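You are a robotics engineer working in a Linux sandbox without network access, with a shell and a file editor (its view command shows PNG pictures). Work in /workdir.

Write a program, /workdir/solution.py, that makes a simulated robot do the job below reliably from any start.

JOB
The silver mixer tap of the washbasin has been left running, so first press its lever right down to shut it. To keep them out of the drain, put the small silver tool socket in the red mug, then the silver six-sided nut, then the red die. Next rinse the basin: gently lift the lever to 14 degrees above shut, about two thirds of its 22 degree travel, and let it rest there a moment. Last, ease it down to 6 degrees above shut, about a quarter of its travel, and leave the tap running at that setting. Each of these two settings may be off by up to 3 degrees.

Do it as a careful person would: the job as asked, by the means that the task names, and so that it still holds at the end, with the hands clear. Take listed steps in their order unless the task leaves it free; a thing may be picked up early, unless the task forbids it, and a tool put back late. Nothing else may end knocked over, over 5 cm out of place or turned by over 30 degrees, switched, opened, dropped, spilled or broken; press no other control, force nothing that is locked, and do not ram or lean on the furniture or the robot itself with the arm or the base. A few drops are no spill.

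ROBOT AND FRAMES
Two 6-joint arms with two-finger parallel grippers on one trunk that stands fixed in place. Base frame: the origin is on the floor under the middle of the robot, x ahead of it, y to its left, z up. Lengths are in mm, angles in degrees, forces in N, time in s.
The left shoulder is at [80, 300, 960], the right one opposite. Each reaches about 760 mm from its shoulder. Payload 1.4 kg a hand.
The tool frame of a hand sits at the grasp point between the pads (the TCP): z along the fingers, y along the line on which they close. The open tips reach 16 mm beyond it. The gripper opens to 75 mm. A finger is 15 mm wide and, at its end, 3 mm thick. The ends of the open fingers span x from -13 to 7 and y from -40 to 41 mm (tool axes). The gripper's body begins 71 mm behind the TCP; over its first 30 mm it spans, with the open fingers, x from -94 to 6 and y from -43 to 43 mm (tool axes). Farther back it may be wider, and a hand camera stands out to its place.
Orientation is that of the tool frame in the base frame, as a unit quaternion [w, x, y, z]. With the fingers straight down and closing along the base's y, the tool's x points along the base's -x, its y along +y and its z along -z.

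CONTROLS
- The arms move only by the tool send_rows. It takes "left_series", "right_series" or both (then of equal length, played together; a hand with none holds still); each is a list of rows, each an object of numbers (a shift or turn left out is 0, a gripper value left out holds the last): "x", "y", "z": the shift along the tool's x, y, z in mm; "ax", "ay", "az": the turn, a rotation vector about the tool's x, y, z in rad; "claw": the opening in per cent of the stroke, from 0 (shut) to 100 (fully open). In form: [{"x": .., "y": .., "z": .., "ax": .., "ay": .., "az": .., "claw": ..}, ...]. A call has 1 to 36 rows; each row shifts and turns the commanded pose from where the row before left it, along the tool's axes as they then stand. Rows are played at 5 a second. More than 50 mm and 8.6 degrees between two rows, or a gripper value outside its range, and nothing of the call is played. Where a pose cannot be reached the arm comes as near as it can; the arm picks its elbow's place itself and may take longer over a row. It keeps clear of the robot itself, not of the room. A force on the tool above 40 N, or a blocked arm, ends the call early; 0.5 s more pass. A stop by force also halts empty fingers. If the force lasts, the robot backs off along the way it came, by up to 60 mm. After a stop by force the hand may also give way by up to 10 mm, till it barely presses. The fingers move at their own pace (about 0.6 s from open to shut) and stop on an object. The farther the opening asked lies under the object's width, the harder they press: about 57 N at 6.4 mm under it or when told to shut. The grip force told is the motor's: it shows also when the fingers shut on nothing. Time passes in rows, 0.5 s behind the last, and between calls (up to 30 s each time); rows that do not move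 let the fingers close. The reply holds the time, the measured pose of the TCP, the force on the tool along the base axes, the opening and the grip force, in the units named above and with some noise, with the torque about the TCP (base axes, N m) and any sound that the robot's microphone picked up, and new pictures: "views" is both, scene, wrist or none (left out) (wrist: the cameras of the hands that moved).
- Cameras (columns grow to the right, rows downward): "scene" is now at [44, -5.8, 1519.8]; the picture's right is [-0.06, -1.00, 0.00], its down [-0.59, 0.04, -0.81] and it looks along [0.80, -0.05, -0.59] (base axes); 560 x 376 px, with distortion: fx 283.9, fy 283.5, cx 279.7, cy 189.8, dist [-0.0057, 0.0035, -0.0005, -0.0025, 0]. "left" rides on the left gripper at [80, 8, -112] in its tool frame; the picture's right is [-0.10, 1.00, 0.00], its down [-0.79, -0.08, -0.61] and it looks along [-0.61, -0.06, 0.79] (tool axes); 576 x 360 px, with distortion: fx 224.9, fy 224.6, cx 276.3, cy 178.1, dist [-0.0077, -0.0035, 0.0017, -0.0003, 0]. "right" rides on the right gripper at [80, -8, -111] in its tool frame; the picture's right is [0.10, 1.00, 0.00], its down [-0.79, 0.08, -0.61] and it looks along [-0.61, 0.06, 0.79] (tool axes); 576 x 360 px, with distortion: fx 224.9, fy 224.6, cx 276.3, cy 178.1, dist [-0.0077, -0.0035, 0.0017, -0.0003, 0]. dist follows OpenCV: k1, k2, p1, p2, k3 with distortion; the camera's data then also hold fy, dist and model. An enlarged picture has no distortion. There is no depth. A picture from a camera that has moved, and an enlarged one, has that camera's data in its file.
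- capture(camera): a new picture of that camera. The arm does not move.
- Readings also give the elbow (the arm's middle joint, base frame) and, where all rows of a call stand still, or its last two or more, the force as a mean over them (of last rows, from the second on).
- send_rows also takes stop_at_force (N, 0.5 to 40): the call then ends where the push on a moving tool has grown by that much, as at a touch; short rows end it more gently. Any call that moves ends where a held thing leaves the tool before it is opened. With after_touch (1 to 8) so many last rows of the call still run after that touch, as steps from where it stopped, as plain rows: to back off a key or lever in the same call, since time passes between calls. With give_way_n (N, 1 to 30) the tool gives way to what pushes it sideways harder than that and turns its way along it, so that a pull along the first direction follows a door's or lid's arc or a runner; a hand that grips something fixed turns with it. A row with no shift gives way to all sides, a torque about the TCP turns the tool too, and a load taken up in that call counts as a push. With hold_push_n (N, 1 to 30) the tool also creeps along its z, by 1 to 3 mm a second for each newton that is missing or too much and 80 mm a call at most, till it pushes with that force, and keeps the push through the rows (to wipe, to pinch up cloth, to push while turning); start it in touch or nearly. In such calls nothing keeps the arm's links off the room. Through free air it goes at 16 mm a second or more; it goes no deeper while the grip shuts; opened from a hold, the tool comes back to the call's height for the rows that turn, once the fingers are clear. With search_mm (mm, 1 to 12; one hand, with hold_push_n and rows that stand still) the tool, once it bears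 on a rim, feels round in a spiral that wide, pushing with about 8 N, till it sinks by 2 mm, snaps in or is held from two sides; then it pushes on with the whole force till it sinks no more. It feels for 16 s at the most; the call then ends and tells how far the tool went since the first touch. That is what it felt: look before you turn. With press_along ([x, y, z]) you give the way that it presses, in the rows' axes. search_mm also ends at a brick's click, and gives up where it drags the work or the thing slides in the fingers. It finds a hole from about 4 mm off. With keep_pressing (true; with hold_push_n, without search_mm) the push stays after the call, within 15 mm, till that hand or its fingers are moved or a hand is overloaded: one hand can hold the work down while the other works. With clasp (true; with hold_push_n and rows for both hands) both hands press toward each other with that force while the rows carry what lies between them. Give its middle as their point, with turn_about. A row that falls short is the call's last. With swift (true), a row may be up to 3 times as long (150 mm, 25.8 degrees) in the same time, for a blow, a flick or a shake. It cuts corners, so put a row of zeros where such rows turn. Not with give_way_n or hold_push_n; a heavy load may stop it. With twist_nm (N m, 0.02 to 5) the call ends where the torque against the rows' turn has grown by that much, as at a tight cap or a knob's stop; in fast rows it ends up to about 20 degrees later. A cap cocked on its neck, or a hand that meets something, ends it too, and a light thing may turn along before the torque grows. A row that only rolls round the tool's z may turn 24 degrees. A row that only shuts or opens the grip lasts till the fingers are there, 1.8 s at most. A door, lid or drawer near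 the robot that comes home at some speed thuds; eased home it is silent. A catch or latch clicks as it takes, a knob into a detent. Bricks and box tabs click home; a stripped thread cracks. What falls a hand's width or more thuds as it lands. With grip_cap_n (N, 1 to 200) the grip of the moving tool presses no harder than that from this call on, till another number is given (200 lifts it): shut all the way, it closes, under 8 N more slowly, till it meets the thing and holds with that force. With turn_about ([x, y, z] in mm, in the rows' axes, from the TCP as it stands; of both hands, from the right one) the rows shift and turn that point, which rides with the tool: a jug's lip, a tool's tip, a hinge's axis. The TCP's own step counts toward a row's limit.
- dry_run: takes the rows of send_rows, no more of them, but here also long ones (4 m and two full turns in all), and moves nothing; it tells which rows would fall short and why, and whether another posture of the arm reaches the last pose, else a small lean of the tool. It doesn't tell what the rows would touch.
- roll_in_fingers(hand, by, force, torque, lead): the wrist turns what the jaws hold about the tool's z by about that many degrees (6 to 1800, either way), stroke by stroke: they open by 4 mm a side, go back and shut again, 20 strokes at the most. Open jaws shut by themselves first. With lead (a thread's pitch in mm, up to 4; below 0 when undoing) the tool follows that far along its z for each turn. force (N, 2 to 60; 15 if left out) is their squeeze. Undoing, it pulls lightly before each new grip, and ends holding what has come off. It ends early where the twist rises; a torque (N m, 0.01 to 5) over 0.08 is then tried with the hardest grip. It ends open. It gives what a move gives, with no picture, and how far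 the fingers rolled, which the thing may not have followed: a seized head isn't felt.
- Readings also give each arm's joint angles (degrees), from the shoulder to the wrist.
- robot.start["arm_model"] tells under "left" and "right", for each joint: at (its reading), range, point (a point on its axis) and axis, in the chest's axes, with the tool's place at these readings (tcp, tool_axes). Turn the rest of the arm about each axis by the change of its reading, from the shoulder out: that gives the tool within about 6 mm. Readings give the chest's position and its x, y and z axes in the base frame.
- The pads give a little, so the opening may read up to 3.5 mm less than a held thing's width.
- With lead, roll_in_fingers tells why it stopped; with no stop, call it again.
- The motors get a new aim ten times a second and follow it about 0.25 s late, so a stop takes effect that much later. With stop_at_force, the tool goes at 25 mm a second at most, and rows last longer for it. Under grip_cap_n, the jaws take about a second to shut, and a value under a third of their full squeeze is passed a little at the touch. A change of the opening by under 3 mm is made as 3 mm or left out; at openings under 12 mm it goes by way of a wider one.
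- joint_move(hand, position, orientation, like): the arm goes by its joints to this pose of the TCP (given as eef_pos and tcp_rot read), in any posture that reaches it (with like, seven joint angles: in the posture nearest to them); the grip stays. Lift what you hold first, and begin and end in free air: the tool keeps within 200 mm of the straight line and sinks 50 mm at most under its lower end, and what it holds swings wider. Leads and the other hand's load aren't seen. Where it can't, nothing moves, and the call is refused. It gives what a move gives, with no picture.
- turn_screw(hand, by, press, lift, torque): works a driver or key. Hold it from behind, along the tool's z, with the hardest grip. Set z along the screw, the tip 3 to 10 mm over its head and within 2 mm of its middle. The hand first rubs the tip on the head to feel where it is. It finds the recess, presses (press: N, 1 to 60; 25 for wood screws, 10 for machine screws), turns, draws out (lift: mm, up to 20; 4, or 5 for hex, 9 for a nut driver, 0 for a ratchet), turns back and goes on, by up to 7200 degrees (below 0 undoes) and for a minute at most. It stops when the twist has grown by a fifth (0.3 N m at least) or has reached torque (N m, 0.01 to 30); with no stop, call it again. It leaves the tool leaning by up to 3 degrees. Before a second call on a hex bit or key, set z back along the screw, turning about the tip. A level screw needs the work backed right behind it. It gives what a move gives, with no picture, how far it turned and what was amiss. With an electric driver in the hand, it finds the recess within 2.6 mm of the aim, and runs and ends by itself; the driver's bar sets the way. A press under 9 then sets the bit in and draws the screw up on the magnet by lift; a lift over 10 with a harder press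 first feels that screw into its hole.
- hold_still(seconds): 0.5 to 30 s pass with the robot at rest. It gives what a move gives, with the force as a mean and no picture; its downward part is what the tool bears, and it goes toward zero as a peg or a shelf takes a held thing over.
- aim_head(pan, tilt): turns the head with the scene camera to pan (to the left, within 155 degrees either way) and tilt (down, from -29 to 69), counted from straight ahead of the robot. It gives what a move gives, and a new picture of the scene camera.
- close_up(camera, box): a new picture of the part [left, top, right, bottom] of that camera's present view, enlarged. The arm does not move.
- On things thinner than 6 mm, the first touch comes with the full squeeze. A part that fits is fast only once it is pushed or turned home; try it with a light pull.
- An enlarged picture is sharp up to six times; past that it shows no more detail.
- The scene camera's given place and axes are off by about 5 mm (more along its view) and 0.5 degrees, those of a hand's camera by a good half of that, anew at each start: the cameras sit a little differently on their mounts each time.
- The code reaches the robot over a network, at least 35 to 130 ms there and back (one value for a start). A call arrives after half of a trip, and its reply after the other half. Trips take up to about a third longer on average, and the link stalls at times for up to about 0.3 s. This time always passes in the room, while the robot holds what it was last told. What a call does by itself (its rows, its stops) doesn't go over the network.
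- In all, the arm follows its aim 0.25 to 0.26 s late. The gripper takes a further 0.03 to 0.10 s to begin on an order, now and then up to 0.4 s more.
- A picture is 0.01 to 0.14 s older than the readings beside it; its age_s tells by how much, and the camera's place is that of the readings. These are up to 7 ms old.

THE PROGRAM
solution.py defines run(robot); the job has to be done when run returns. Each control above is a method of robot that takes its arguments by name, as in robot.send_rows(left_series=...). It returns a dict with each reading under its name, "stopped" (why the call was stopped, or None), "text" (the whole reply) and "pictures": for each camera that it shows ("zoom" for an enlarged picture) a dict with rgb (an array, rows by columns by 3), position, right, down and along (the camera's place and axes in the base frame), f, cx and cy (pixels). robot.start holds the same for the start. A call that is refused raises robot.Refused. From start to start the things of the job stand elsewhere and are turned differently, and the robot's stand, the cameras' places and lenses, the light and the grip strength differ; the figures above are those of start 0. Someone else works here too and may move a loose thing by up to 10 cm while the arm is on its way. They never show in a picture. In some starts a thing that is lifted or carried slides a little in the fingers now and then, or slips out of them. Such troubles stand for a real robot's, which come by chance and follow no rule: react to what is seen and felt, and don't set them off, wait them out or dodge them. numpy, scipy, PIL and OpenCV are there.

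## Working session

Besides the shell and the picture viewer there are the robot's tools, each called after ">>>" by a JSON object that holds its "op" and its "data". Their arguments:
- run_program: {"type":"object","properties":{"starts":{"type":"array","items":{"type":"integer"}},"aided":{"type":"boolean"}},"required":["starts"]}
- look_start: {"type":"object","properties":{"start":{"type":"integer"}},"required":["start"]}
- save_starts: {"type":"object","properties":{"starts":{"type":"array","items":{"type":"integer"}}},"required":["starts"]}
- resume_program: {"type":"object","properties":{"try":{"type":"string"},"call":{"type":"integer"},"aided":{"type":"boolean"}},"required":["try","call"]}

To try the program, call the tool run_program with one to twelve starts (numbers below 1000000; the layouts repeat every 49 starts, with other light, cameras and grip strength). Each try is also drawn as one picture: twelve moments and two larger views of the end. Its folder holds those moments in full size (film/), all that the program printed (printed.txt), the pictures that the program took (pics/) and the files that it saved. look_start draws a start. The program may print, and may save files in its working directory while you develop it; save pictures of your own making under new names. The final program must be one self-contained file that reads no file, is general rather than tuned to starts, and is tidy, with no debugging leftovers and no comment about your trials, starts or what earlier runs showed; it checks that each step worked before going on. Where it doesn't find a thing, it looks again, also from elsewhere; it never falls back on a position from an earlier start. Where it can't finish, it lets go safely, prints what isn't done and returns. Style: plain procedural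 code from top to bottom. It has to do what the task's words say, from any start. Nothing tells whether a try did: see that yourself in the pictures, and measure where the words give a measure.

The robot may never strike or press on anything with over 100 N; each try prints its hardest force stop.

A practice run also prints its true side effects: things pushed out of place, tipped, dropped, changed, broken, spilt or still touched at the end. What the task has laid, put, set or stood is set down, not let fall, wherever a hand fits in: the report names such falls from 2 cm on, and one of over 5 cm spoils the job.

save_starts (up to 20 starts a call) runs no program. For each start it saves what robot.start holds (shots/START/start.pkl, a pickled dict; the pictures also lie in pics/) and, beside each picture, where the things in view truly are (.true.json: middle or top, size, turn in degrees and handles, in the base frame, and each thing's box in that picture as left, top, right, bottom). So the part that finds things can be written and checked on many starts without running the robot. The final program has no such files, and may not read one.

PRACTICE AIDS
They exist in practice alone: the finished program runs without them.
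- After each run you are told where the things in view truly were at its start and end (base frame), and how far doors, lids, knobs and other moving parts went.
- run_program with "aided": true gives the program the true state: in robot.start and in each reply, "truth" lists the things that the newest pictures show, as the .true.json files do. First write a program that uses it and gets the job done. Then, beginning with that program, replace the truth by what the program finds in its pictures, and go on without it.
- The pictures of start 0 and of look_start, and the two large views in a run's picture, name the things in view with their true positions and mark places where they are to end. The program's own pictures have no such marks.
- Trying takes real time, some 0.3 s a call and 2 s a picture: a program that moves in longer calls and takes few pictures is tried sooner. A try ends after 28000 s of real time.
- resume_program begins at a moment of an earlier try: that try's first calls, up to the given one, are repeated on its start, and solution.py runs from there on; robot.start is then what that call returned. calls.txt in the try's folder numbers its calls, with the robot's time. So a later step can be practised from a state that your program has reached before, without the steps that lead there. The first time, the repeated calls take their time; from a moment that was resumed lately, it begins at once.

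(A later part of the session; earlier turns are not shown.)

```bash
cd /workdir && ls && ls src dev && wc -l src/* && cat dev/build.sh && cat src/a0_head.py src/a_geom.py src/b_fit.py
```

```text
__pycache__
dev
pics
runs
shots
solution.py
src
start0
dev:
b1.py
b2.py
build.sh
e1.py
e2.py
e3.py
e4.py
e5.py
e6.py
e7.py
fg1.py
it1.py
jan.py
lag.py
lib.py
m0.png
m18.png
m27.png
m9.png
mont.py
o1.txt
o2.txt
p1.py
reach.py
rect.py
rect2.py
rect3.py
t.png
t2.png
t_dice.png
t_mug.png
t_nut.png
t_socket.png
tap1.py
tap2.py
tap3.py
tapS.pkl
tapS3.pkl
tile.py
v1.py
v2.py
v3.py
v4.py
v5.py
vl.py
wrap.py

src:
a0_head.py
a_geom.py
b_fit.py
c_shapes.py
d_arm.py
e_look.py
f_lever.py
g_things.py
h_run.py
   42 src/a0_head.py
  108 src/a_geom.py
  116 src/b_fit.py
   64 src/c_shapes.py
  120 src/d_arm.py
  193 src/e_look.py
  136 src/f_lever.py
  137 src/g_things.py
   35 src/h_run.py
  951 total
#!/bin/sh
cd /workdir
if [ "$1" = final ]; then cat src/*.py > solution.py; else cat src/*.py dev/wrap.py $2 > solution.py; fi
python -m py_compile solution.py && wc -l solution.py
"""Shut the tap, put the socket, the nut and the die in the mug, then rinse the basin.

Everything is found by fitting the outline of its shape to the edges in a picture. The head's
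camera gives the layout; the camera on the hand guides each grasp and measures the lever.
Lengths are in mm and angles in degrees.
"""
import cv2
import numpy as np
from scipy.spatial.transform import Rotation

UP = np.array([0.0, 0.0, 1.0])

# The washbasin, measured from the foot of its tap.
RIM = 850.0
TAP_HEIGHT = 135.0
BASIN_BACK, BASIN_FRONT, BASIN_SIDE = -72.0, 392.0, 399.0
BOWL_BACK, BOWL_FRONT, BOWL_SIDE, BOWL_DEPTH = 40.0, 349.0, 365.0, 115.0


LEVER_HIGH, LEVER_LOW = 14.0, 6.0
FORK_OPENING, GRASP_OPENING = 46.0, 40.0
CARRY_HEIGHT = RIM + 150

# Ways in which each thing can rest: height of its middle, how far it is tipped over, the turn
# after which it looks the same (0 if round), and the direction across which it is best gripped.
RESTS = {"socket": [(13, 0, 0, 0), (8.5, 90, 180, 90)],
         "nut": [(4, 0, 60, 0), (8.2, 90, 180, 0)],
         "die": [(8, 0, 90, 0)],
         "mug": [(95, 0, 0, 0)]}
RED = ("die", "mug")

# Cross-sections of a finger in the tool frame: z, least x, thickness. Greatest x is 6.5.
FINGER = np.array([[16, -5, 3], [-6, -27, 7], [-26, -44, 13], [-41, -64, 20], [-53, -96, 25], [-60, -96, 28]])
JOINT_LAG = np.array([0.2, 0.8, 0.0, 0.5, 0.35, 0.25, 0.3])

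now = {}      # the latest readings
aim = {}      # each arm's commanded joint angles
lens = {}     # each camera's whole view; that of a hand in its tool frame
mount = {}    # how far each hand's camera sits from where it is said to be
room = {}     # the poses last seen by the head's camera


# ---------------------------------------------------------------- geometry

def unit(v):
    return np.asarray(v, float) / np.linalg.norm(v)


def turn(vector):
    """Rotation matrix of a rotation vector in degrees."""
    return cv2.Rodrigues(np.radians(np.asarray(vector, float)))[0]


def turn_of(R):
    """Rotation vector, in degrees, of a rotation matrix."""
    return Rotation.from_matrix(R).as_rotvec(degrees=True)


def heading(v):
    return np.degrees(np.arctan2(v[1], v[0]))


def wrap(angle, period=360.0):
    return (angle + period / 2) % period - period / 2


def frame(pose):
    """Axes of a pose, which is [x, y, z, lean about x, lean about y, yaw, setting]."""
    return turn([pose[3], pose[4], 0]) @ turn([0, 0, pose[5]])


def project(pic, points):
    """Pixels of base-frame points."""
    d = np.asarray(points, float) - pic["position"]
    depth = np.maximum(d @ pic["along"], 1.0)
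    return np.stack([pic["cx"] + pic["f"] * (d @ pic["right"]) / depth,
                     pic["cy"] + pic["f"] * (d @ pic["down"]) / depth], -1)


def ray(pic, u, v):
    """Line of sight through a pixel, scaled to unit depth."""
    return pic["along"] + (pic["right"] * (u - pic["cx"]) + pic["down"] * (v - pic["cy"])) / pic["f"]


def in_view(pic, pixels, margin=0):
    h, w = pic["rgb"].shape[:2]
    return np.all((pixels >= margin) & (pixels <= np.array([w, h]) - 1 - margin), -1)


# ---------------------------------------------------------------- outlines
# An outline is an array of short 3D strokes, as seen from the point eye. A stroke counts by
# its length in the picture, so a faint edge is drawn shorter and a hidden one with no length.

def strokes(points, weight=1.0):
    middle, half = (points[1:] + points[:-1]) / 2, (points[1:] - points[:-1]) / 2 * weight
    return np.stack([middle - half, middle + half], 1)


def line(a, b, n, weight=1.0):
    return strokes(a + np.outer(np.arange(n + 1) / n, np.subtract(b, a)), weight)


def arc(radius, z, start=0.0, end=2 * np.pi, n=16, weight=1.0):
    a = start + (end - start) * np.arange(n + 1) / n
    return strokes(np.stack([radius * np.cos(a), radius * np.sin(a), 0 * a + z], 1), weight)


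def tube(eye, radius, z0, z1, foot, top, n=8):
    """A cylinder along z; foot and top are the weights of its two rings."""
    facing = np.arctan2(eye[1], eye[0])
    half = np.arccos(min(1.0, radius / max(np.hypot(eye[0], eye[1]), 1e-6)))
    parts = []
    for a in (facing - half, facing + half):
        x, y = radius * np.cos(a), radius * np.sin(a)
        parts.append(line([x, y, z0], [x, y, z1], n, float(half > 0)))
    for z, weight, end_seen in ((z0, foot, eye[2] < z0), (z1, top, eye[2] > z1)):
        if weight:
            parts.append(arc(radius, z, facing - half, facing + half, n, weight))
            parts.append(arc(radius, z, facing + half, facing - half + 2 * np.pi, n, weight * end_seen))
    return np.concatenate(parts)


def prism(eye, sides, apothem, half_height, crease, trim, n):
    """A regular prism along z with a face toward x; crease is the weight of its inner edges."""
    angles = 2 * np.pi * (np.arange(sides) + 0.5) / sides
    a = np.c_[np.cos(angles), np.sin(angles)] * apothem / np.cos(np.pi / sides)
    b = np.roll(a, -1, 0)
    seen = (eye[0] - a[:, 0]) * (b - a)[:, 1] - (eye[1] - a[:, 1]) * (b - a)[:, 0] > 0
    edges = []
    for i in range(sides):
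        edges += [([*a[i], z], [*b[i], z], int(seen[i]) + int(eye[2] / z > 1)) for z in (-half_height, half_height)]
        edges.append(([*a[i], -half_height], [*a[i], half_height], int(seen[i]) + int(seen[i - 1])))
    ends = np.array([e[:2] for e in edges])
    weight = np.array([(0.0, 1.0, crease)[e[2]] for e in edges])
    step = (ends[:, 1] - ends[:, 0]) * (1 - 2 * trim) / n
    middle = ends.mean(1)[:, None] + step[:, None] * (np.arange(n) - (n - 1) / 2)[:, None]
    half = (step * weight[:, None] / 2)[:, None]
    return np.stack([middle - half, middle + half], 2).reshape(-1, 2, 3)


def screened(outline, eye, a, b, radius):
    """The outline without the strokes that a rod from a to b hides."""
    middle = outline.mean(1)
    sight, rod = middle - eye, b - a
    across = sight - np.outer(sight @ rod / (rod @ rod), rod)
    t = np.minimum(across @ (a - eye) / np.maximum((across * across).sum(1), 1e-9), 1.0)
    nearest = eye + sight * t[:, None] - a
    s = nearest @ rod / (rod @ rod)
    hidden = (np.linalg.norm(nearest - np.outer(s, rod), axis=1) < radius) & (s > 0) & (s < 1)
    return np.where(hidden[:, None, None], middle[:, None], outline)
# ---------------------------------------------------------------- fitting outlines to pictures

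def edge_field(pic, red):
    """Edge strength (0 to 1) and doubled edge direction at each pixel, as two channels."""
    if ("edges", red) not in pic:
        image = cv2.GaussianBlur(np.log(pic["rgb"].astype(np.float32) + 25), (0, 0), 1.0)
        grey = image.mean(2)
        layers = [grey * 0.3, image[..., 0] - image[..., 1]] if red else [grey]
        gx = np.array([cv2.Sobel(a, cv2.CV_32F, 1, 0) for a in layers]) / 8
        gy = np.array([cv2.Sobel(a, cv2.CV_32F, 0, 1) for a in layers]) / 8
        xx, yy, xy = (gx * gx).sum(0), (gy * gy).sum(0), (gx * gy).sum(0)
        floor = 12 * np.median(xx + yy) + (4e-4 if red else 3e-5)
        scale = cv2.dilate(xx + yy, np.ones((3, 3), np.uint8)) + np.float32(floor)
        field = np.dstack([(xx - yy) / scale, 2 * xy / scale])
        if "hidden" in pic:
            field[pic["hidden"]] = 0
        pic["edges", red] = field
        pic["coarse edges", red] = cv2.GaussianBlur(field, (0, 0), 1.4)[::2, ::2].copy()
    return pic["edges", red]


def outline_in(pic, shape, pose):
    R = frame(pose)
    return shape((pic["position"] - pose[:3]) @ R, pose[6]) @ R.T + pose[:3]


def drawn(pic, outline):
    """Middles, normals and weights of an outline's strokes in a picture."""
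    ends = project(pic, outline)
    middle, along = ends.mean(1), ends[:, 1] - ends[:, 0]
    length = np.linalg.norm(along, axis=1)
    normal = np.c_[along[:, 1], -along[:, 0]] / np.maximum(length, 1e-9)[:, None]
    ahead = ((outline - pic["position"]) @ pic["along"]).min(1) > 20
    return middle, normal, np.minimum(length, 20) * ahead


def doubled(normal):
    return np.c_[normal[:, 0] ** 2 - normal[:, 1] ** 2, 2 * normal[:, 0] * normal[:, 1]]


def edge_profiles(pic, red, middle, normal, offsets):
    """How well an edge runs along each stroke, at offsets across it."""
    at = (middle[:, None] + normal[:, None] * offsets[:, None]).astype(np.float32)
    values = cv2.remap(edge_field(pic, red), at[..., 0], at[..., 1], cv2.INTER_LINEAR)
    return np.einsum("sok,sk->so", values, doubled(normal))


def uncovered(pic, pixels):
    seen = in_view(pic, pixels, 1)
    if "hidden" in pic:
        u, v = np.round(pixels[seen]).astype(int).T
        seen[seen] = ~pic["hidden"][v, u]
    return seen


def agreement(pic, shape, pose, red=False):
    """Share of an outline that lies on edges; one that is mostly out of sight counts for less."""
    middle, normal, weight = drawn(pic, outline_in(pic, shape, pose))
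    seen = weight * uncovered(pic, middle)
    on_edge = edge_profiles(pic, red, middle, normal, np.array([-0.7, 0.0, 0.7])).max(1)
    return float(seen @ on_edge / max(seen.sum(), 0.6 * weight.sum(), 1e-9))


def fit(pic, shape, pose, expected, doubt, red=False, spreads=(3, 2, 2, 1.5, 1.5, 1, 1, 1)):
    """Pull a pose onto the edges within about spreads pixels, held to the expected one by doubt."""
    pose, stiffness = np.array(pose, float), np.diag(1 / np.square(doubt))
    for spread in spreads:
        middle, normal, weight = drawn(pic, outline_in(pic, shape, pose))
        offsets = np.linspace(-3 * spread, 3 * spread, 19)
        near = np.maximum(edge_profiles(pic, red, middle, normal, offsets), 0) ** 2
        near *= np.exp(-0.5 * (offsets / spread) ** 2) * spread / 3
        total = near.sum(1)
        offset = near @ offsets / np.maximum(total, 1e-9)
        weight *= uncovered(pic, middle) * total / (total + 0.3) / (20 * (spread ** 2 + offset ** 2))
        J = np.array([((project(pic, outline_in(pic, shape, pose + step)).mean(1) - middle) * normal).sum(1)
                      for step in 0.02 * np.eye(7)]).T / 0.02
        pose += np.linalg.solve(stiffness + J.T @ (J * weight[:, None]),
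                                stiffness @ (expected - pose) + 1.3 * J.T @ (offset * weight))
    return pose


def matches(pic, shape, guess, within, red=False, count=1):
    """The best (score, pose) pairs found by sliding a guess across the view by up to within mm."""
    edge_field(pic, red)
    middle, normal, weight = drawn(pic, outline_in(pic, shape, guess))
    anchor, depth = project(pic, guess[:3]), (guess[:3] - pic["position"]) @ pic["along"]
    cells = np.round((middle - anchor) / 2).astype(int)
    keep = (weight > 0) & (np.abs(cells).max(1) < 300)
    if not keep.any() or depth < 30:
        return []
    low, high = np.minimum(cells[keep].min(0), 0), np.maximum(cells[keep].max(0), 0)
    template = np.zeros((high[1] - low[1] + 1, high[0] - low[0] + 1, 2), np.float32)
    np.add.at(template, tuple((cells[keep] - low).T[::-1]), (doubled(normal) * weight[:, None])[keep])
    padded = cv2.copyMakeBorder(pic["coarse edges", red], -low[1], high[1], -low[0], high[0], cv2.BORDER_CONSTANT)
    scores = cv2.matchTemplate(padded, template, cv2.TM_CCORR) / weight[keep].sum()
    v, u = 2 * np.indices(scores.shape)
    scores[np.hypot(u - anchor[0], v - anchor[1]) > within * pic["f"] / depth] = 0
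    found = []
    for _ in range(count):
        best = np.unravel_index(scores.argmax(), scores.shape)
        if scores[best] > 0:
            found.append((scores[best], np.r_[pic["position"] + depth * ray(pic, u[best], v[best]), guess[3:]]))
        scores[np.hypot(u - u[best], v - v[best]) < 12 * pic["f"] / depth] = 0
    return found


def locate(pic, shape, guesses, within, expected, doubt, red=False, keep=4):
    """The best fitting (pose, agreement) that the guesses lead to."""
    found = sorted((m for guess in guesses for m in matches(pic, shape, guess, within, red)), key=lambda m: -m[0])
    poses = [fit(pic, shape, pose, np.r_[expected[:5], pose[5:]], doubt, red) for _, pose in found[:keep]]
    return max(((pose, agreement(pic, shape, pose, red)) for pose in poses), key=lambda r: r[1], default=(expected, 0.0))


def scattered(pose, doubt, count):
    """Guesses spread about a pose."""
    return [pose] + list(pose + np.random.default_rng(0).normal(size=(count, 7)) * doubt)
```

```bash
cd /workdir && cat src/c_shapes.py src/d_arm.py src/e_look.py
```

```text
def lever_shape(eye):
    """The cap and blade of the shut lever, from its pivot; x points along the blade."""
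    below = float((eye - [84, 0, 31]) @ [-0.2, 0, 1] < 0)
    above = float((eye - [84, 0, 36]) @ [-0.1, 0, 1] > 0)
    parts = [tube(eye, 22.3, -4.2, 14, 1, 0),
             line([83.6, -8.9, 31.4], [83.6, 8.9, 31.4], 5), line([82.6, -8.9, 36.2], [82.6, 8.9, 36.2], 5, 0.6)]
    for side in (-1, 1):
        near = float(side * eye[1] > 9.4)
        parts += [line([22, side * 9.5, 19.4], [80.6, side * 9.4, 30.9], 10, max(near, below)),
                  line([12, side * 8.5, 27.2], [79.6, side * 8.4, 36.2], 10, max(near, above)),
                  line([83.6, side * 8.9, 31.4], [82.9, side * 8.9, 35.7], 2)]
    return np.concatenate(parts)


def tap_shape(eye, lever_angle):
    """The whole tap, from the lever's pivot; x points along the spout."""
    root, slope, lift = -43.7 * UP, turn([0, 98, 0]), turn([0, -lever_angle, 0])
    body = np.concatenate([tube(eye, 22.1, -126, -8, 0, 0, 16), tube(eye, 28.1, -TAP_HEIGHT, -131, 1, 0),
                           tube(eye, 21.3, -6.6, -6.5, 1, 0)])
    spout = tube((eye - root) @ slope, 13.2, 22, 112.6, 0, 1, 12) @ slope.T + root
    return np.concatenate([screened(body, eye, root, root + 112.6 * slope[:, 2], 14),
                           screened(spout, eye, -TAP_HEIGHT * UP, 0 * UP, 22),
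                           lever_shape(eye @ lift) @ lift.T])


def basin_shape(eye, _):
    """The basin's top, from the foot of the tap."""
    return np.concatenate([line([BASIN_BACK, -380, 0], [BASIN_BACK, 380, 0], 60),
                           line([BASIN_FRONT, -350, 0], [BASIN_FRONT, 350, 0], 60),
                           line([-50, -BASIN_SIDE, 0], [350, -BASIN_SIDE, 0], 40),
                           line([-50, BASIN_SIDE, 0], [350, BASIN_SIDE, 0], 40)])


def socket_shape(eye, tipped):
    R = turn([0, tipped, 0])
    eye = eye @ R
    return np.concatenate([tube(eye, 8.45, -13.1, 13.1, 0.6, 1), arc(5.85, 13.1 * np.sign(eye[2]))]) @ R.T


def nut_shape(eye, tipped):
    R = turn([0, tipped, 0])
    eye = eye @ R
    return np.concatenate([prism(eye, 6, 8.4, 3.8, 0.5, 0.1, 2), arc(4.4, 4 * np.sign(eye[2]))]) @ R.T


def die_shape(eye, _):
    return prism(eye, 4, 7.1, 7.1, 0, 0.18, 4)


def mug_shape(eye, _):
    """The mug, from the middle of its mouth."""
    facing = np.arctan2(eye[1], eye[0])
    return np.concatenate([tube(eye, 39, -92, -0.5, 0.5, 0, 14), arc(36.4, -1, n=32),
                           arc(39, -0.5, facing + 1.4, facing + 2 * np.pi - 1.4)])


def fingertips_shape(eye, opening):
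    """The ends of the fingers in the tool frame, as the hand's camera sees them."""
    parts = []
    for side in (-1, 1):
        inner, outer = side * (opening / 2 - 0.5), side * (opening / 2 + 2)
        parts += [line([3, inner, 16], [-20, inner, -6], 8), line([6.5, inner, 13.4], [6.5, outer, 13.4], 3),
                  line([6.5, outer, 14.5], [6.5, outer + side * 3.7, -6], 8)]
    return np.concatenate(parts)


# ---------------------------------------------------------------- moving the arms

def tool_axes(direction, tilt, roll=0.0):
    """Fingers swung from straight down by tilt, toward the heading direction."""
    return turn([0, 0, direction]) @ turn([0, -tilt, 0]) @ np.diag([-1.0, 1.0, -1.0]) @ turn([0, 0, roll])


def tool_pose(hand):
    return np.array(now[hand + "_eef_pos"]), Rotation.from_quat(np.roll(now[hand + "_tcp_rot"], -1)).as_matrix()


def from_shoulder(hand, point):
    return point[:3] - np.add(now["arm_model"][hand]["point"][0], now["chest position"])


def chain(hand, joints):
    """The tool's position and axes at these joint angles, and its motion per degree of each."""
    model = now["arm_model"][hand]
    R, shift, axes, points = np.eye(3), np.zeros(3), [], []
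    for axis, point, change in zip(np.array(model["axis"]), np.array(model["point"]), joints - model["at"]):
        axes.append(R @ axis)
        points.append(R @ point + shift)
        R = R @ turn(axis * change)
        shift = points[-1] - R @ point
    p = R @ model["tcp"] + shift
    motion = np.vstack([np.radians(np.cross(axes, p - points).T), np.transpose(axes)])
    return p + np.round(now["chest position"]), R @ np.transpose(model["tool_axes"]), motion


def solve_arm(hand, p, R, least_bend=28.0):
    """Joint angles for a pose and by how much they miss it; short of reach the tool leans."""
    low, high = np.transpose(now["arm_model"][hand]["range"]) * 1.0
    low, high = np.minimum(low + 3, (low + high) / 2), np.maximum(high - 3, (low + high) / 2)
    low[3] = least_bend
    joints, weights = np.clip(aim[hand], low, high), np.array([1, 1, 1, 0.7, 0.7, 0.7])
    for _ in range(60):
        at, axes, motion = chain(hand, joints)
        miss, J = np.r_[p - at, turn_of(R @ axes.T)] * weights, motion * weights[:, None]
        for _ in range(2):
            step = np.linalg.solve(J.T @ J + 0.01 * np.eye(7), J.T @ miss)
            J = J * ~((joints <= low) & (step < 0) | (joints >= high) & (step > 0))
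        joints = np.clip(joints + step / max(1.0, np.abs(step).max() / 12), low, high)
        if np.abs(step).max() < 0.02:
            break
    return joints, np.linalg.norm(miss)


def drive(robot, hand, joints, pace, opening=None, **options):
    """Move by the joints at pace mm a row; tells whether the whole move was played."""
    start = aim[hand]

    def poses(n):
        return [chain(hand, start + (joints - start) * i / n)[:2] for i in range(n + 1)]

    def steps(path):
        return [np.r_[(p1 - p0) @ R0, np.radians(turn_of(R0.T @ R1))] for (p0, R0), (p1, R1) in zip(path, path[1:])]

    longest = max(max(np.linalg.norm(s[:3]) / pace, np.linalg.norm(s[3:]) / 0.12) for s in steps(poses(10)))
    rows = [dict(zip(("x", "y", "z", "ax", "ay", "az"), s.tolist())) for s in steps(poses(int(10 * longest) + 1))]
    if opening is not None:
        rows[0]["claw"] = min(100.0, opening / 0.75)
    rows.append({})
    for first in range(0, len(rows), 36):
        now.update(robot.send_rows(**{hand + "_series": rows[first:first + 36]}, **options))
        if now["stopped"]:
            aim[hand] = np.array(now[hand + "_joint angles"])
            return False
    aim[hand] = joints
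    return True


def go(robot, hand, p, R, pace=40.0, opening=None):
    """Move the tool to a pose, leading each joint by as much as its friction holds it back."""
    joints = solve_arm(hand, p, R)[0]
    lead = JOINT_LAG * np.clip((joints - now[hand + "_joint angles"]) / 0.4, -1, 1)
    return drive(robot, hand, joints + lead, pace, opening)


def rise(robot, hand, height, pace=25.0):
    """Go straight up to a height, keeping the tool's axes as far as the reach allows."""
    p, R = tool_pose(hand)
    while p[2] < height:
        p[2] = min(height, p[2] + 80)
        if not go(robot, hand, p, R, pace):
            return False
    return True


def grip(robot, hand, opening):
    rows = [{"claw": min(100.0, opening / 0.75)}] + [{}] * (5 if opening == 0 else 2)
    now.update(robot.send_rows(**{hand + "_series": rows}, grip_cap_n=28))


def park(robot, hand):
    """Fold the arm, with the hand high and out of the head's view of the basin."""
    facing = wrap(room["tap"][5] - 180) if "tap" in room else 0.0
    direction = min(facing - 12, 0.0) if hand == "right" else max(facing + 12, 0.0)
    place = turn([0, 0, direction]) @ [290, 0, 0] - from_shoulder(hand, np.zeros(3))
    return go(robot, hand, np.r_[place[:2], RIM + 160], tool_axes(direction, 60))


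def finger_corners(opening, side, z):
    """Corners of a finger's cross-sections at the heights z, in the tool frame."""
    back, thick = (np.interp(-z, -FINGER[:, 0], FINGER[:, k]) for k in (1, 2))
    return np.concatenate([np.c_[x + 0 * z, side * (opening / 2 + y) + 0 * z, z]
                           for x in (back, back / 2, 6.5) for y in (0, thick)])


def hand_points(opening):
    """Points on the fingers, the gripper, the wrist and the camera, in the tool frame."""
    def block(xs, ys, zs):
        return np.stack(np.meshgrid(xs, ys, zs), -1).reshape(-1, 3)

    return np.concatenate([finger_corners(opening, side, np.linspace(16, -60, 20)) for side in (-1, 1)]
                          + [block(np.linspace(-96, 7, 6), np.linspace(-48, 48, 7), [-60, -80, -100]),
                             block([-80, -44, -8], [-36, 0, 36], [-130, -160, -200, -240]),
                             block([20, 45], [-12, 12], [-120, -160]),
                             block([65, 105], [-26, 0, 26], [-100, -145])])


# ---------------------------------------------------------------- looking

def in_tool_frame(pic, hand):
    p, R = tool_pose(hand)
    return {**pic, "position": (pic["position"] - p) @ R, **{k: pic[k] @ R for k in ("right", "down", "along")}}


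def turn_head(robot, pan, tilt):
    now.update(robot.aim_head(pan=float(pan), tilt=float(tilt)))
    lens["scene"] = now["pictures"]["scene"]


def enlarged(robot, camera, point, zoom):
    """An enlarged picture about a point, given in the frame of lens[camera]."""
    size = np.array(lens[camera]["rgb"].shape[1::-1])
    box = np.ceil(size / zoom)
    corner = np.clip(np.round(project(lens[camera], point) - box / 2), 0, size - box)
    return dict(robot.close_up(camera=camera, box=[int(v) for v in (*corner, *(corner + box))])["pictures"]["zoom"])


def hand_view(robot, hand, point, zoom):
    """The hand's picture about a base-frame point, with the fingers marked as hiding it."""
    p, R = tool_pose(hand)
    pic = enlarged(robot, hand, (point - p) @ R + mount[hand], zoom)
    pic["position"] = pic["position"] - R @ mount[hand]
    hidden = np.zeros(pic["rgb"].shape[:2], np.uint8)
    for side in (-1, 1):
        for z in zip(FINGER[:, 0], FINGER[1:, 0]):
            corners = p + finger_corners(now[hand + "_gripper_width"], side, np.array(z)) @ R.T
            cv2.fillConvexPoly(hidden, cv2.convexHull(project(pic, corners).astype(np.int32)), 1)
    margin = 2 * int(pic["f"] * 0.012) + 5
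    pic["hidden"] = cv2.dilate(hidden, cv2.getStructuringElement(cv2.MORPH_ELLIPSE, (margin, margin))) > 0
    return pic


def check_mount(robot, hand):
    """See from the open fingertips how far the hand's camera sits from its stated place."""
    pic = in_tool_frame(enlarged(robot, hand, np.array([0.0, 0.0, 8.0]), 2.8), hand)
    expected = np.r_[np.zeros(6), now[hand + "_gripper_width"]]
    guesses = [expected + np.r_[pic["along"] * depth, np.zeros(4)] for depth in (-4, 0, 4)]
    pose, score = locate(pic, fingertips_shape, guesses, 10, expected, [2, 2, 2, 0.01, 0.01, 0.01, 0.2])
    mount[hand] = pose[:3] if score > 0.45 else np.zeros(3)


def top_view(pic):
    """The picture redrawn as if the plane of the rim were seen from far above."""
    far, scale, size = 1e5, 4.0, 400
    middle = pic["position"] + 600 * unit(pic["along"] * [1, 1, 0])
    view = {"position": np.r_[middle[:2], RIM + far], "right": np.array([0.0, -1.0, 0.0]),
            "down": np.array([-1.0, 0.0, 0.0]), "along": -UP, "f": far / scale, "cx": size / 2, "cy": size / 2}
    v, u = np.indices((size, size))
    at = project(pic, view["position"] + far * ray(view, u[..., None], v[..., None])).astype(np.float32)
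    view["rgb"] = cv2.remap(pic["rgb"], at[..., 0], at[..., 1], cv2.INTER_CUBIC, borderMode=cv2.BORDER_REPLICATE)
    view["hidden"] = ~in_view(pic, at, 1)
    return view


def likely_taps(pic):
    """Where a tap may stand, by the outlines of basin and tap in a wide picture; best first."""
    view, ranked = top_view(pic), []
    guesses = [np.r_[view["position"][:2], RIM, 0, 0, heading(-pic["along"]) + a, 0] for a in range(-60, 61, 2)]
    basins = sorted((m for guess in guesses for m in matches(view, basin_shape, guess, 800)), key=lambda m: -m[0])
    for _, basin in basins[:16]:
        basin = fit(view, basin_shape, basin, basin, [999, 999, 1, 0.01, 0.01, 5, 1], spreads=(2, 1.5, 1))
        guess = basin + [0, 0, TAP_HEIGHT, 0, 0, 0, 15]
        score = locate(pic, tap_shape, [guess], 50, guess, [20, 20, 3, 0.1, 0.1, 1, 5])[1]
        ranked.append((score + agreement(view, basin_shape, basin), guess))
    taps = []
    for _, guess in sorted(ranked, key=lambda r: -r[0]):
        if all(np.linalg.norm(guess[:2] - other[:2]) > 60 for other in taps):
            taps.append(guess)
    return taps[:3]


def tap_from_head(robot, expected):
    """The tap's pose and lever angle in a close-up from the head, or None."""
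    pic = enlarged(robot, "scene", expected[:3] + frame(expected) @ [30, 0, -45], 5)
    guesses = [np.r_[expected[:6], angle] for angle in range(0, 23, 3)]
    pose, score = locate(pic, tap_shape, guesses, 70, expected, [40, 40, 3, 0.3, 0.3, 1.5, 8])
    return pose if score > 0.3 else None


def find_tap(robot):
    """Find the basin by its tap and turn the head to it."""
    for pan in (-15, -50, 20, -85, 55):
        turn_head(robot, pan, 43)
        for guess in likely_taps(lens["scene"]):
            room["tap"] = guess
            turn_head(robot, heading(guess[:3] + frame(guess) @ [220, -100, 0]), 43)
            park(robot, "right")
            park(robot, "left")
            pose = tap_from_head(robot, guess)
            if pose is not None:
                room["tap"] = pose
                return True
    return False


def on_basin(point):
    """A base-frame point's place from the foot of the tap: forward, to the right, up."""
    return (point - room["tap"][:3]) @ turn([0, 0, room["tap"][5]]) + TAP_HEIGHT * UP


def basin_point(forward, right, up=0.0):
    return room["tap"][:3] + turn([0, 0, room["tap"][5]]) @ [forward, right, up - TAP_HEIGHT]


def surface(points):
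    """The height of the basin under points; far below beside it."""
    forward, right, _ = on_basin(points).T
    inside = np.minimum(BOWL_FRONT - forward, np.minimum(forward - BOWL_BACK, (BOWL_SIDE - np.abs(right)) / 1.5))
    height = RIM - BOWL_DEPTH * np.sqrt(1 - (1 - np.clip(inside / 110, 0, 1)) ** 2)
    return np.where((forward < BASIN_FRONT + 5) & (np.abs(right) < BASIN_SIDE + 5), height, 0.0)


def shape_of(name):
    return {"socket": socket_shape, "nut": nut_shape, "die": die_shape, "mug": mug_shape}[name]


def rest_of(name, pose):
    return min(RESTS[name], key=lambda rest: abs(rest[1] - pose[6]))


def colour_fits(pic, name, pose):
    """Whether the picture is red there for a red thing, and not red for a silver one."""
    wall = 39 * unit((pic["position"] - pose[:3]) * [1, 1, 0]) - 25 * UP if name == "mug" else 0
    u, v = project(pic, pose[:3] + wall)
    size = int(8 * pic["f"] / np.linalg.norm(pose[:3] - pic["position"])) + 1
    patch = cv2.getRectSubPix(pic["rgb"], (size, size), (float(u), float(v))).astype(float)
    return (np.median((patch[..., 0] - patch[..., 1]) / (patch[..., 0] + patch[..., 1] + 10)) > 0.22) == (name in RED)


def sightings(pic, name, spot):
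    """(agreement, name, pose) for what looks like this thing in a head's picture of a spot."""
    shape, red, found = shape_of(name), name in RED, []
    for height, tipped, period, _ in RESTS[name]:
        guesses = [np.r_[spot + height * UP, 0, 0, yaw, tipped] for yaw in range(0, max(period, 1), 15)]
        likely = sorted((m for guess in guesses for m in matches(pic, shape, guess, 400, red, 4)), key=lambda m: -m[0])
        tried = []
        for _, pose in likely:
            sight = pose[:3] - pic["position"]
            pose[:3] += sight * (spot[2] + height - pose[2]) / sight[2]
            new = all(np.linalg.norm(pose[:3] - other) > 8 for other in tried)
            if new and len(tried) < 5 and surface(pose[:3]) > 0 and colour_fits(pic, name, pose):
                tried.append(pose[:3])
                pose = fit(pic, shape, pose, pose, [30, 30, 1, 0.2, 0.2, 20, 0.01], red)
                found.append((agreement(pic, shape, pose, red), name, pose))
    return found


def survey(robot, names):
    """Look over the basin, front rim first, until these things are seen; note them in room."""
    spots = [(340, -290, 0), (350, -70, 0), (350, 170, 0), (200, -330, 0)]
    spots += [(forward, right, -BOWL_DEPTH) for right in (0, -220, 220) for forward in (190,)]
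    spots += [(20, -220, 0), (20, 220, 0), (220, 330, 0)]
    seen = []
    for spot in spots:
        spot = basin_point(*spot)
        pic = enlarged(robot, "scene", spot, 4.5)
        seen += [s for name in names for s in sightings(pic, name, spot)]
        best = {}
        for score, name, pose in sorted(seen, key=lambda s: -s[0]):
            apart = all(np.linalg.norm(pose[:3] - other[:3]) > 14 for other in best.values())
            if score > 0.42 and name not in best and apart:
                best[name] = pose
        if len(best) == len(names):
            break
    for name in RESTS:
        room.pop(name, None)
    room.update(best)


def thing_from_hand(robot, hand, name, expected, within):
    """A thing's pose as the hand's camera has it, near the expected one, or None."""
    pic = hand_view(robot, hand, expected[:3] - (25 * UP if name == "mug" else 0), 1.6 if name == "mug" else 3)
    sight, period = unit(expected[:3] - pic["position"]), rest_of(name, expected)[2]
    guesses = [expected + np.r_[sight * depth * within, 0, 0, yaw, 0]
               for depth in (-0.6, -0.3, 0, 0.3, 0.6) for yaw in ((0, -12, 12) if period else (0,))]
    doubt = [within / 2] * 3 + [2.5, 2.5, 10, 0.01]
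    pose, score = locate(pic, shape_of(name), guesses, within, expected * [1, 1, 1, 0, 0, 1, 1], doubt, name in RED)
    return pose if score > 0.38 and colour_fits(pic, name, pose) else None


def tap_from_hand(robot, hand, expected, doubt, count):
    """The tap's pose and lever angle as the hand's camera has them, or None."""
    pic = hand_view(robot, hand, expected[:3] + frame(expected) @ [30, 0, -35], 1.9)
    pose, score = locate(pic, tap_shape, scattered(expected, doubt, count), 3 * doubt[0] + 4, expected, doubt, keep=5)
    angles = [np.r_[pose[:6], angle] for angle in np.arange(-3, 25, 0.5)]
    other = fit(pic, tap_shape, max(angles, key=lambda a: agreement(pic, tap_shape, a)), pose, doubt)
    score, pose = max((score, pose), (agreement(pic, tap_shape, other), other), key=lambda r: r[0])
    return pose if score > 0.27 else None
```

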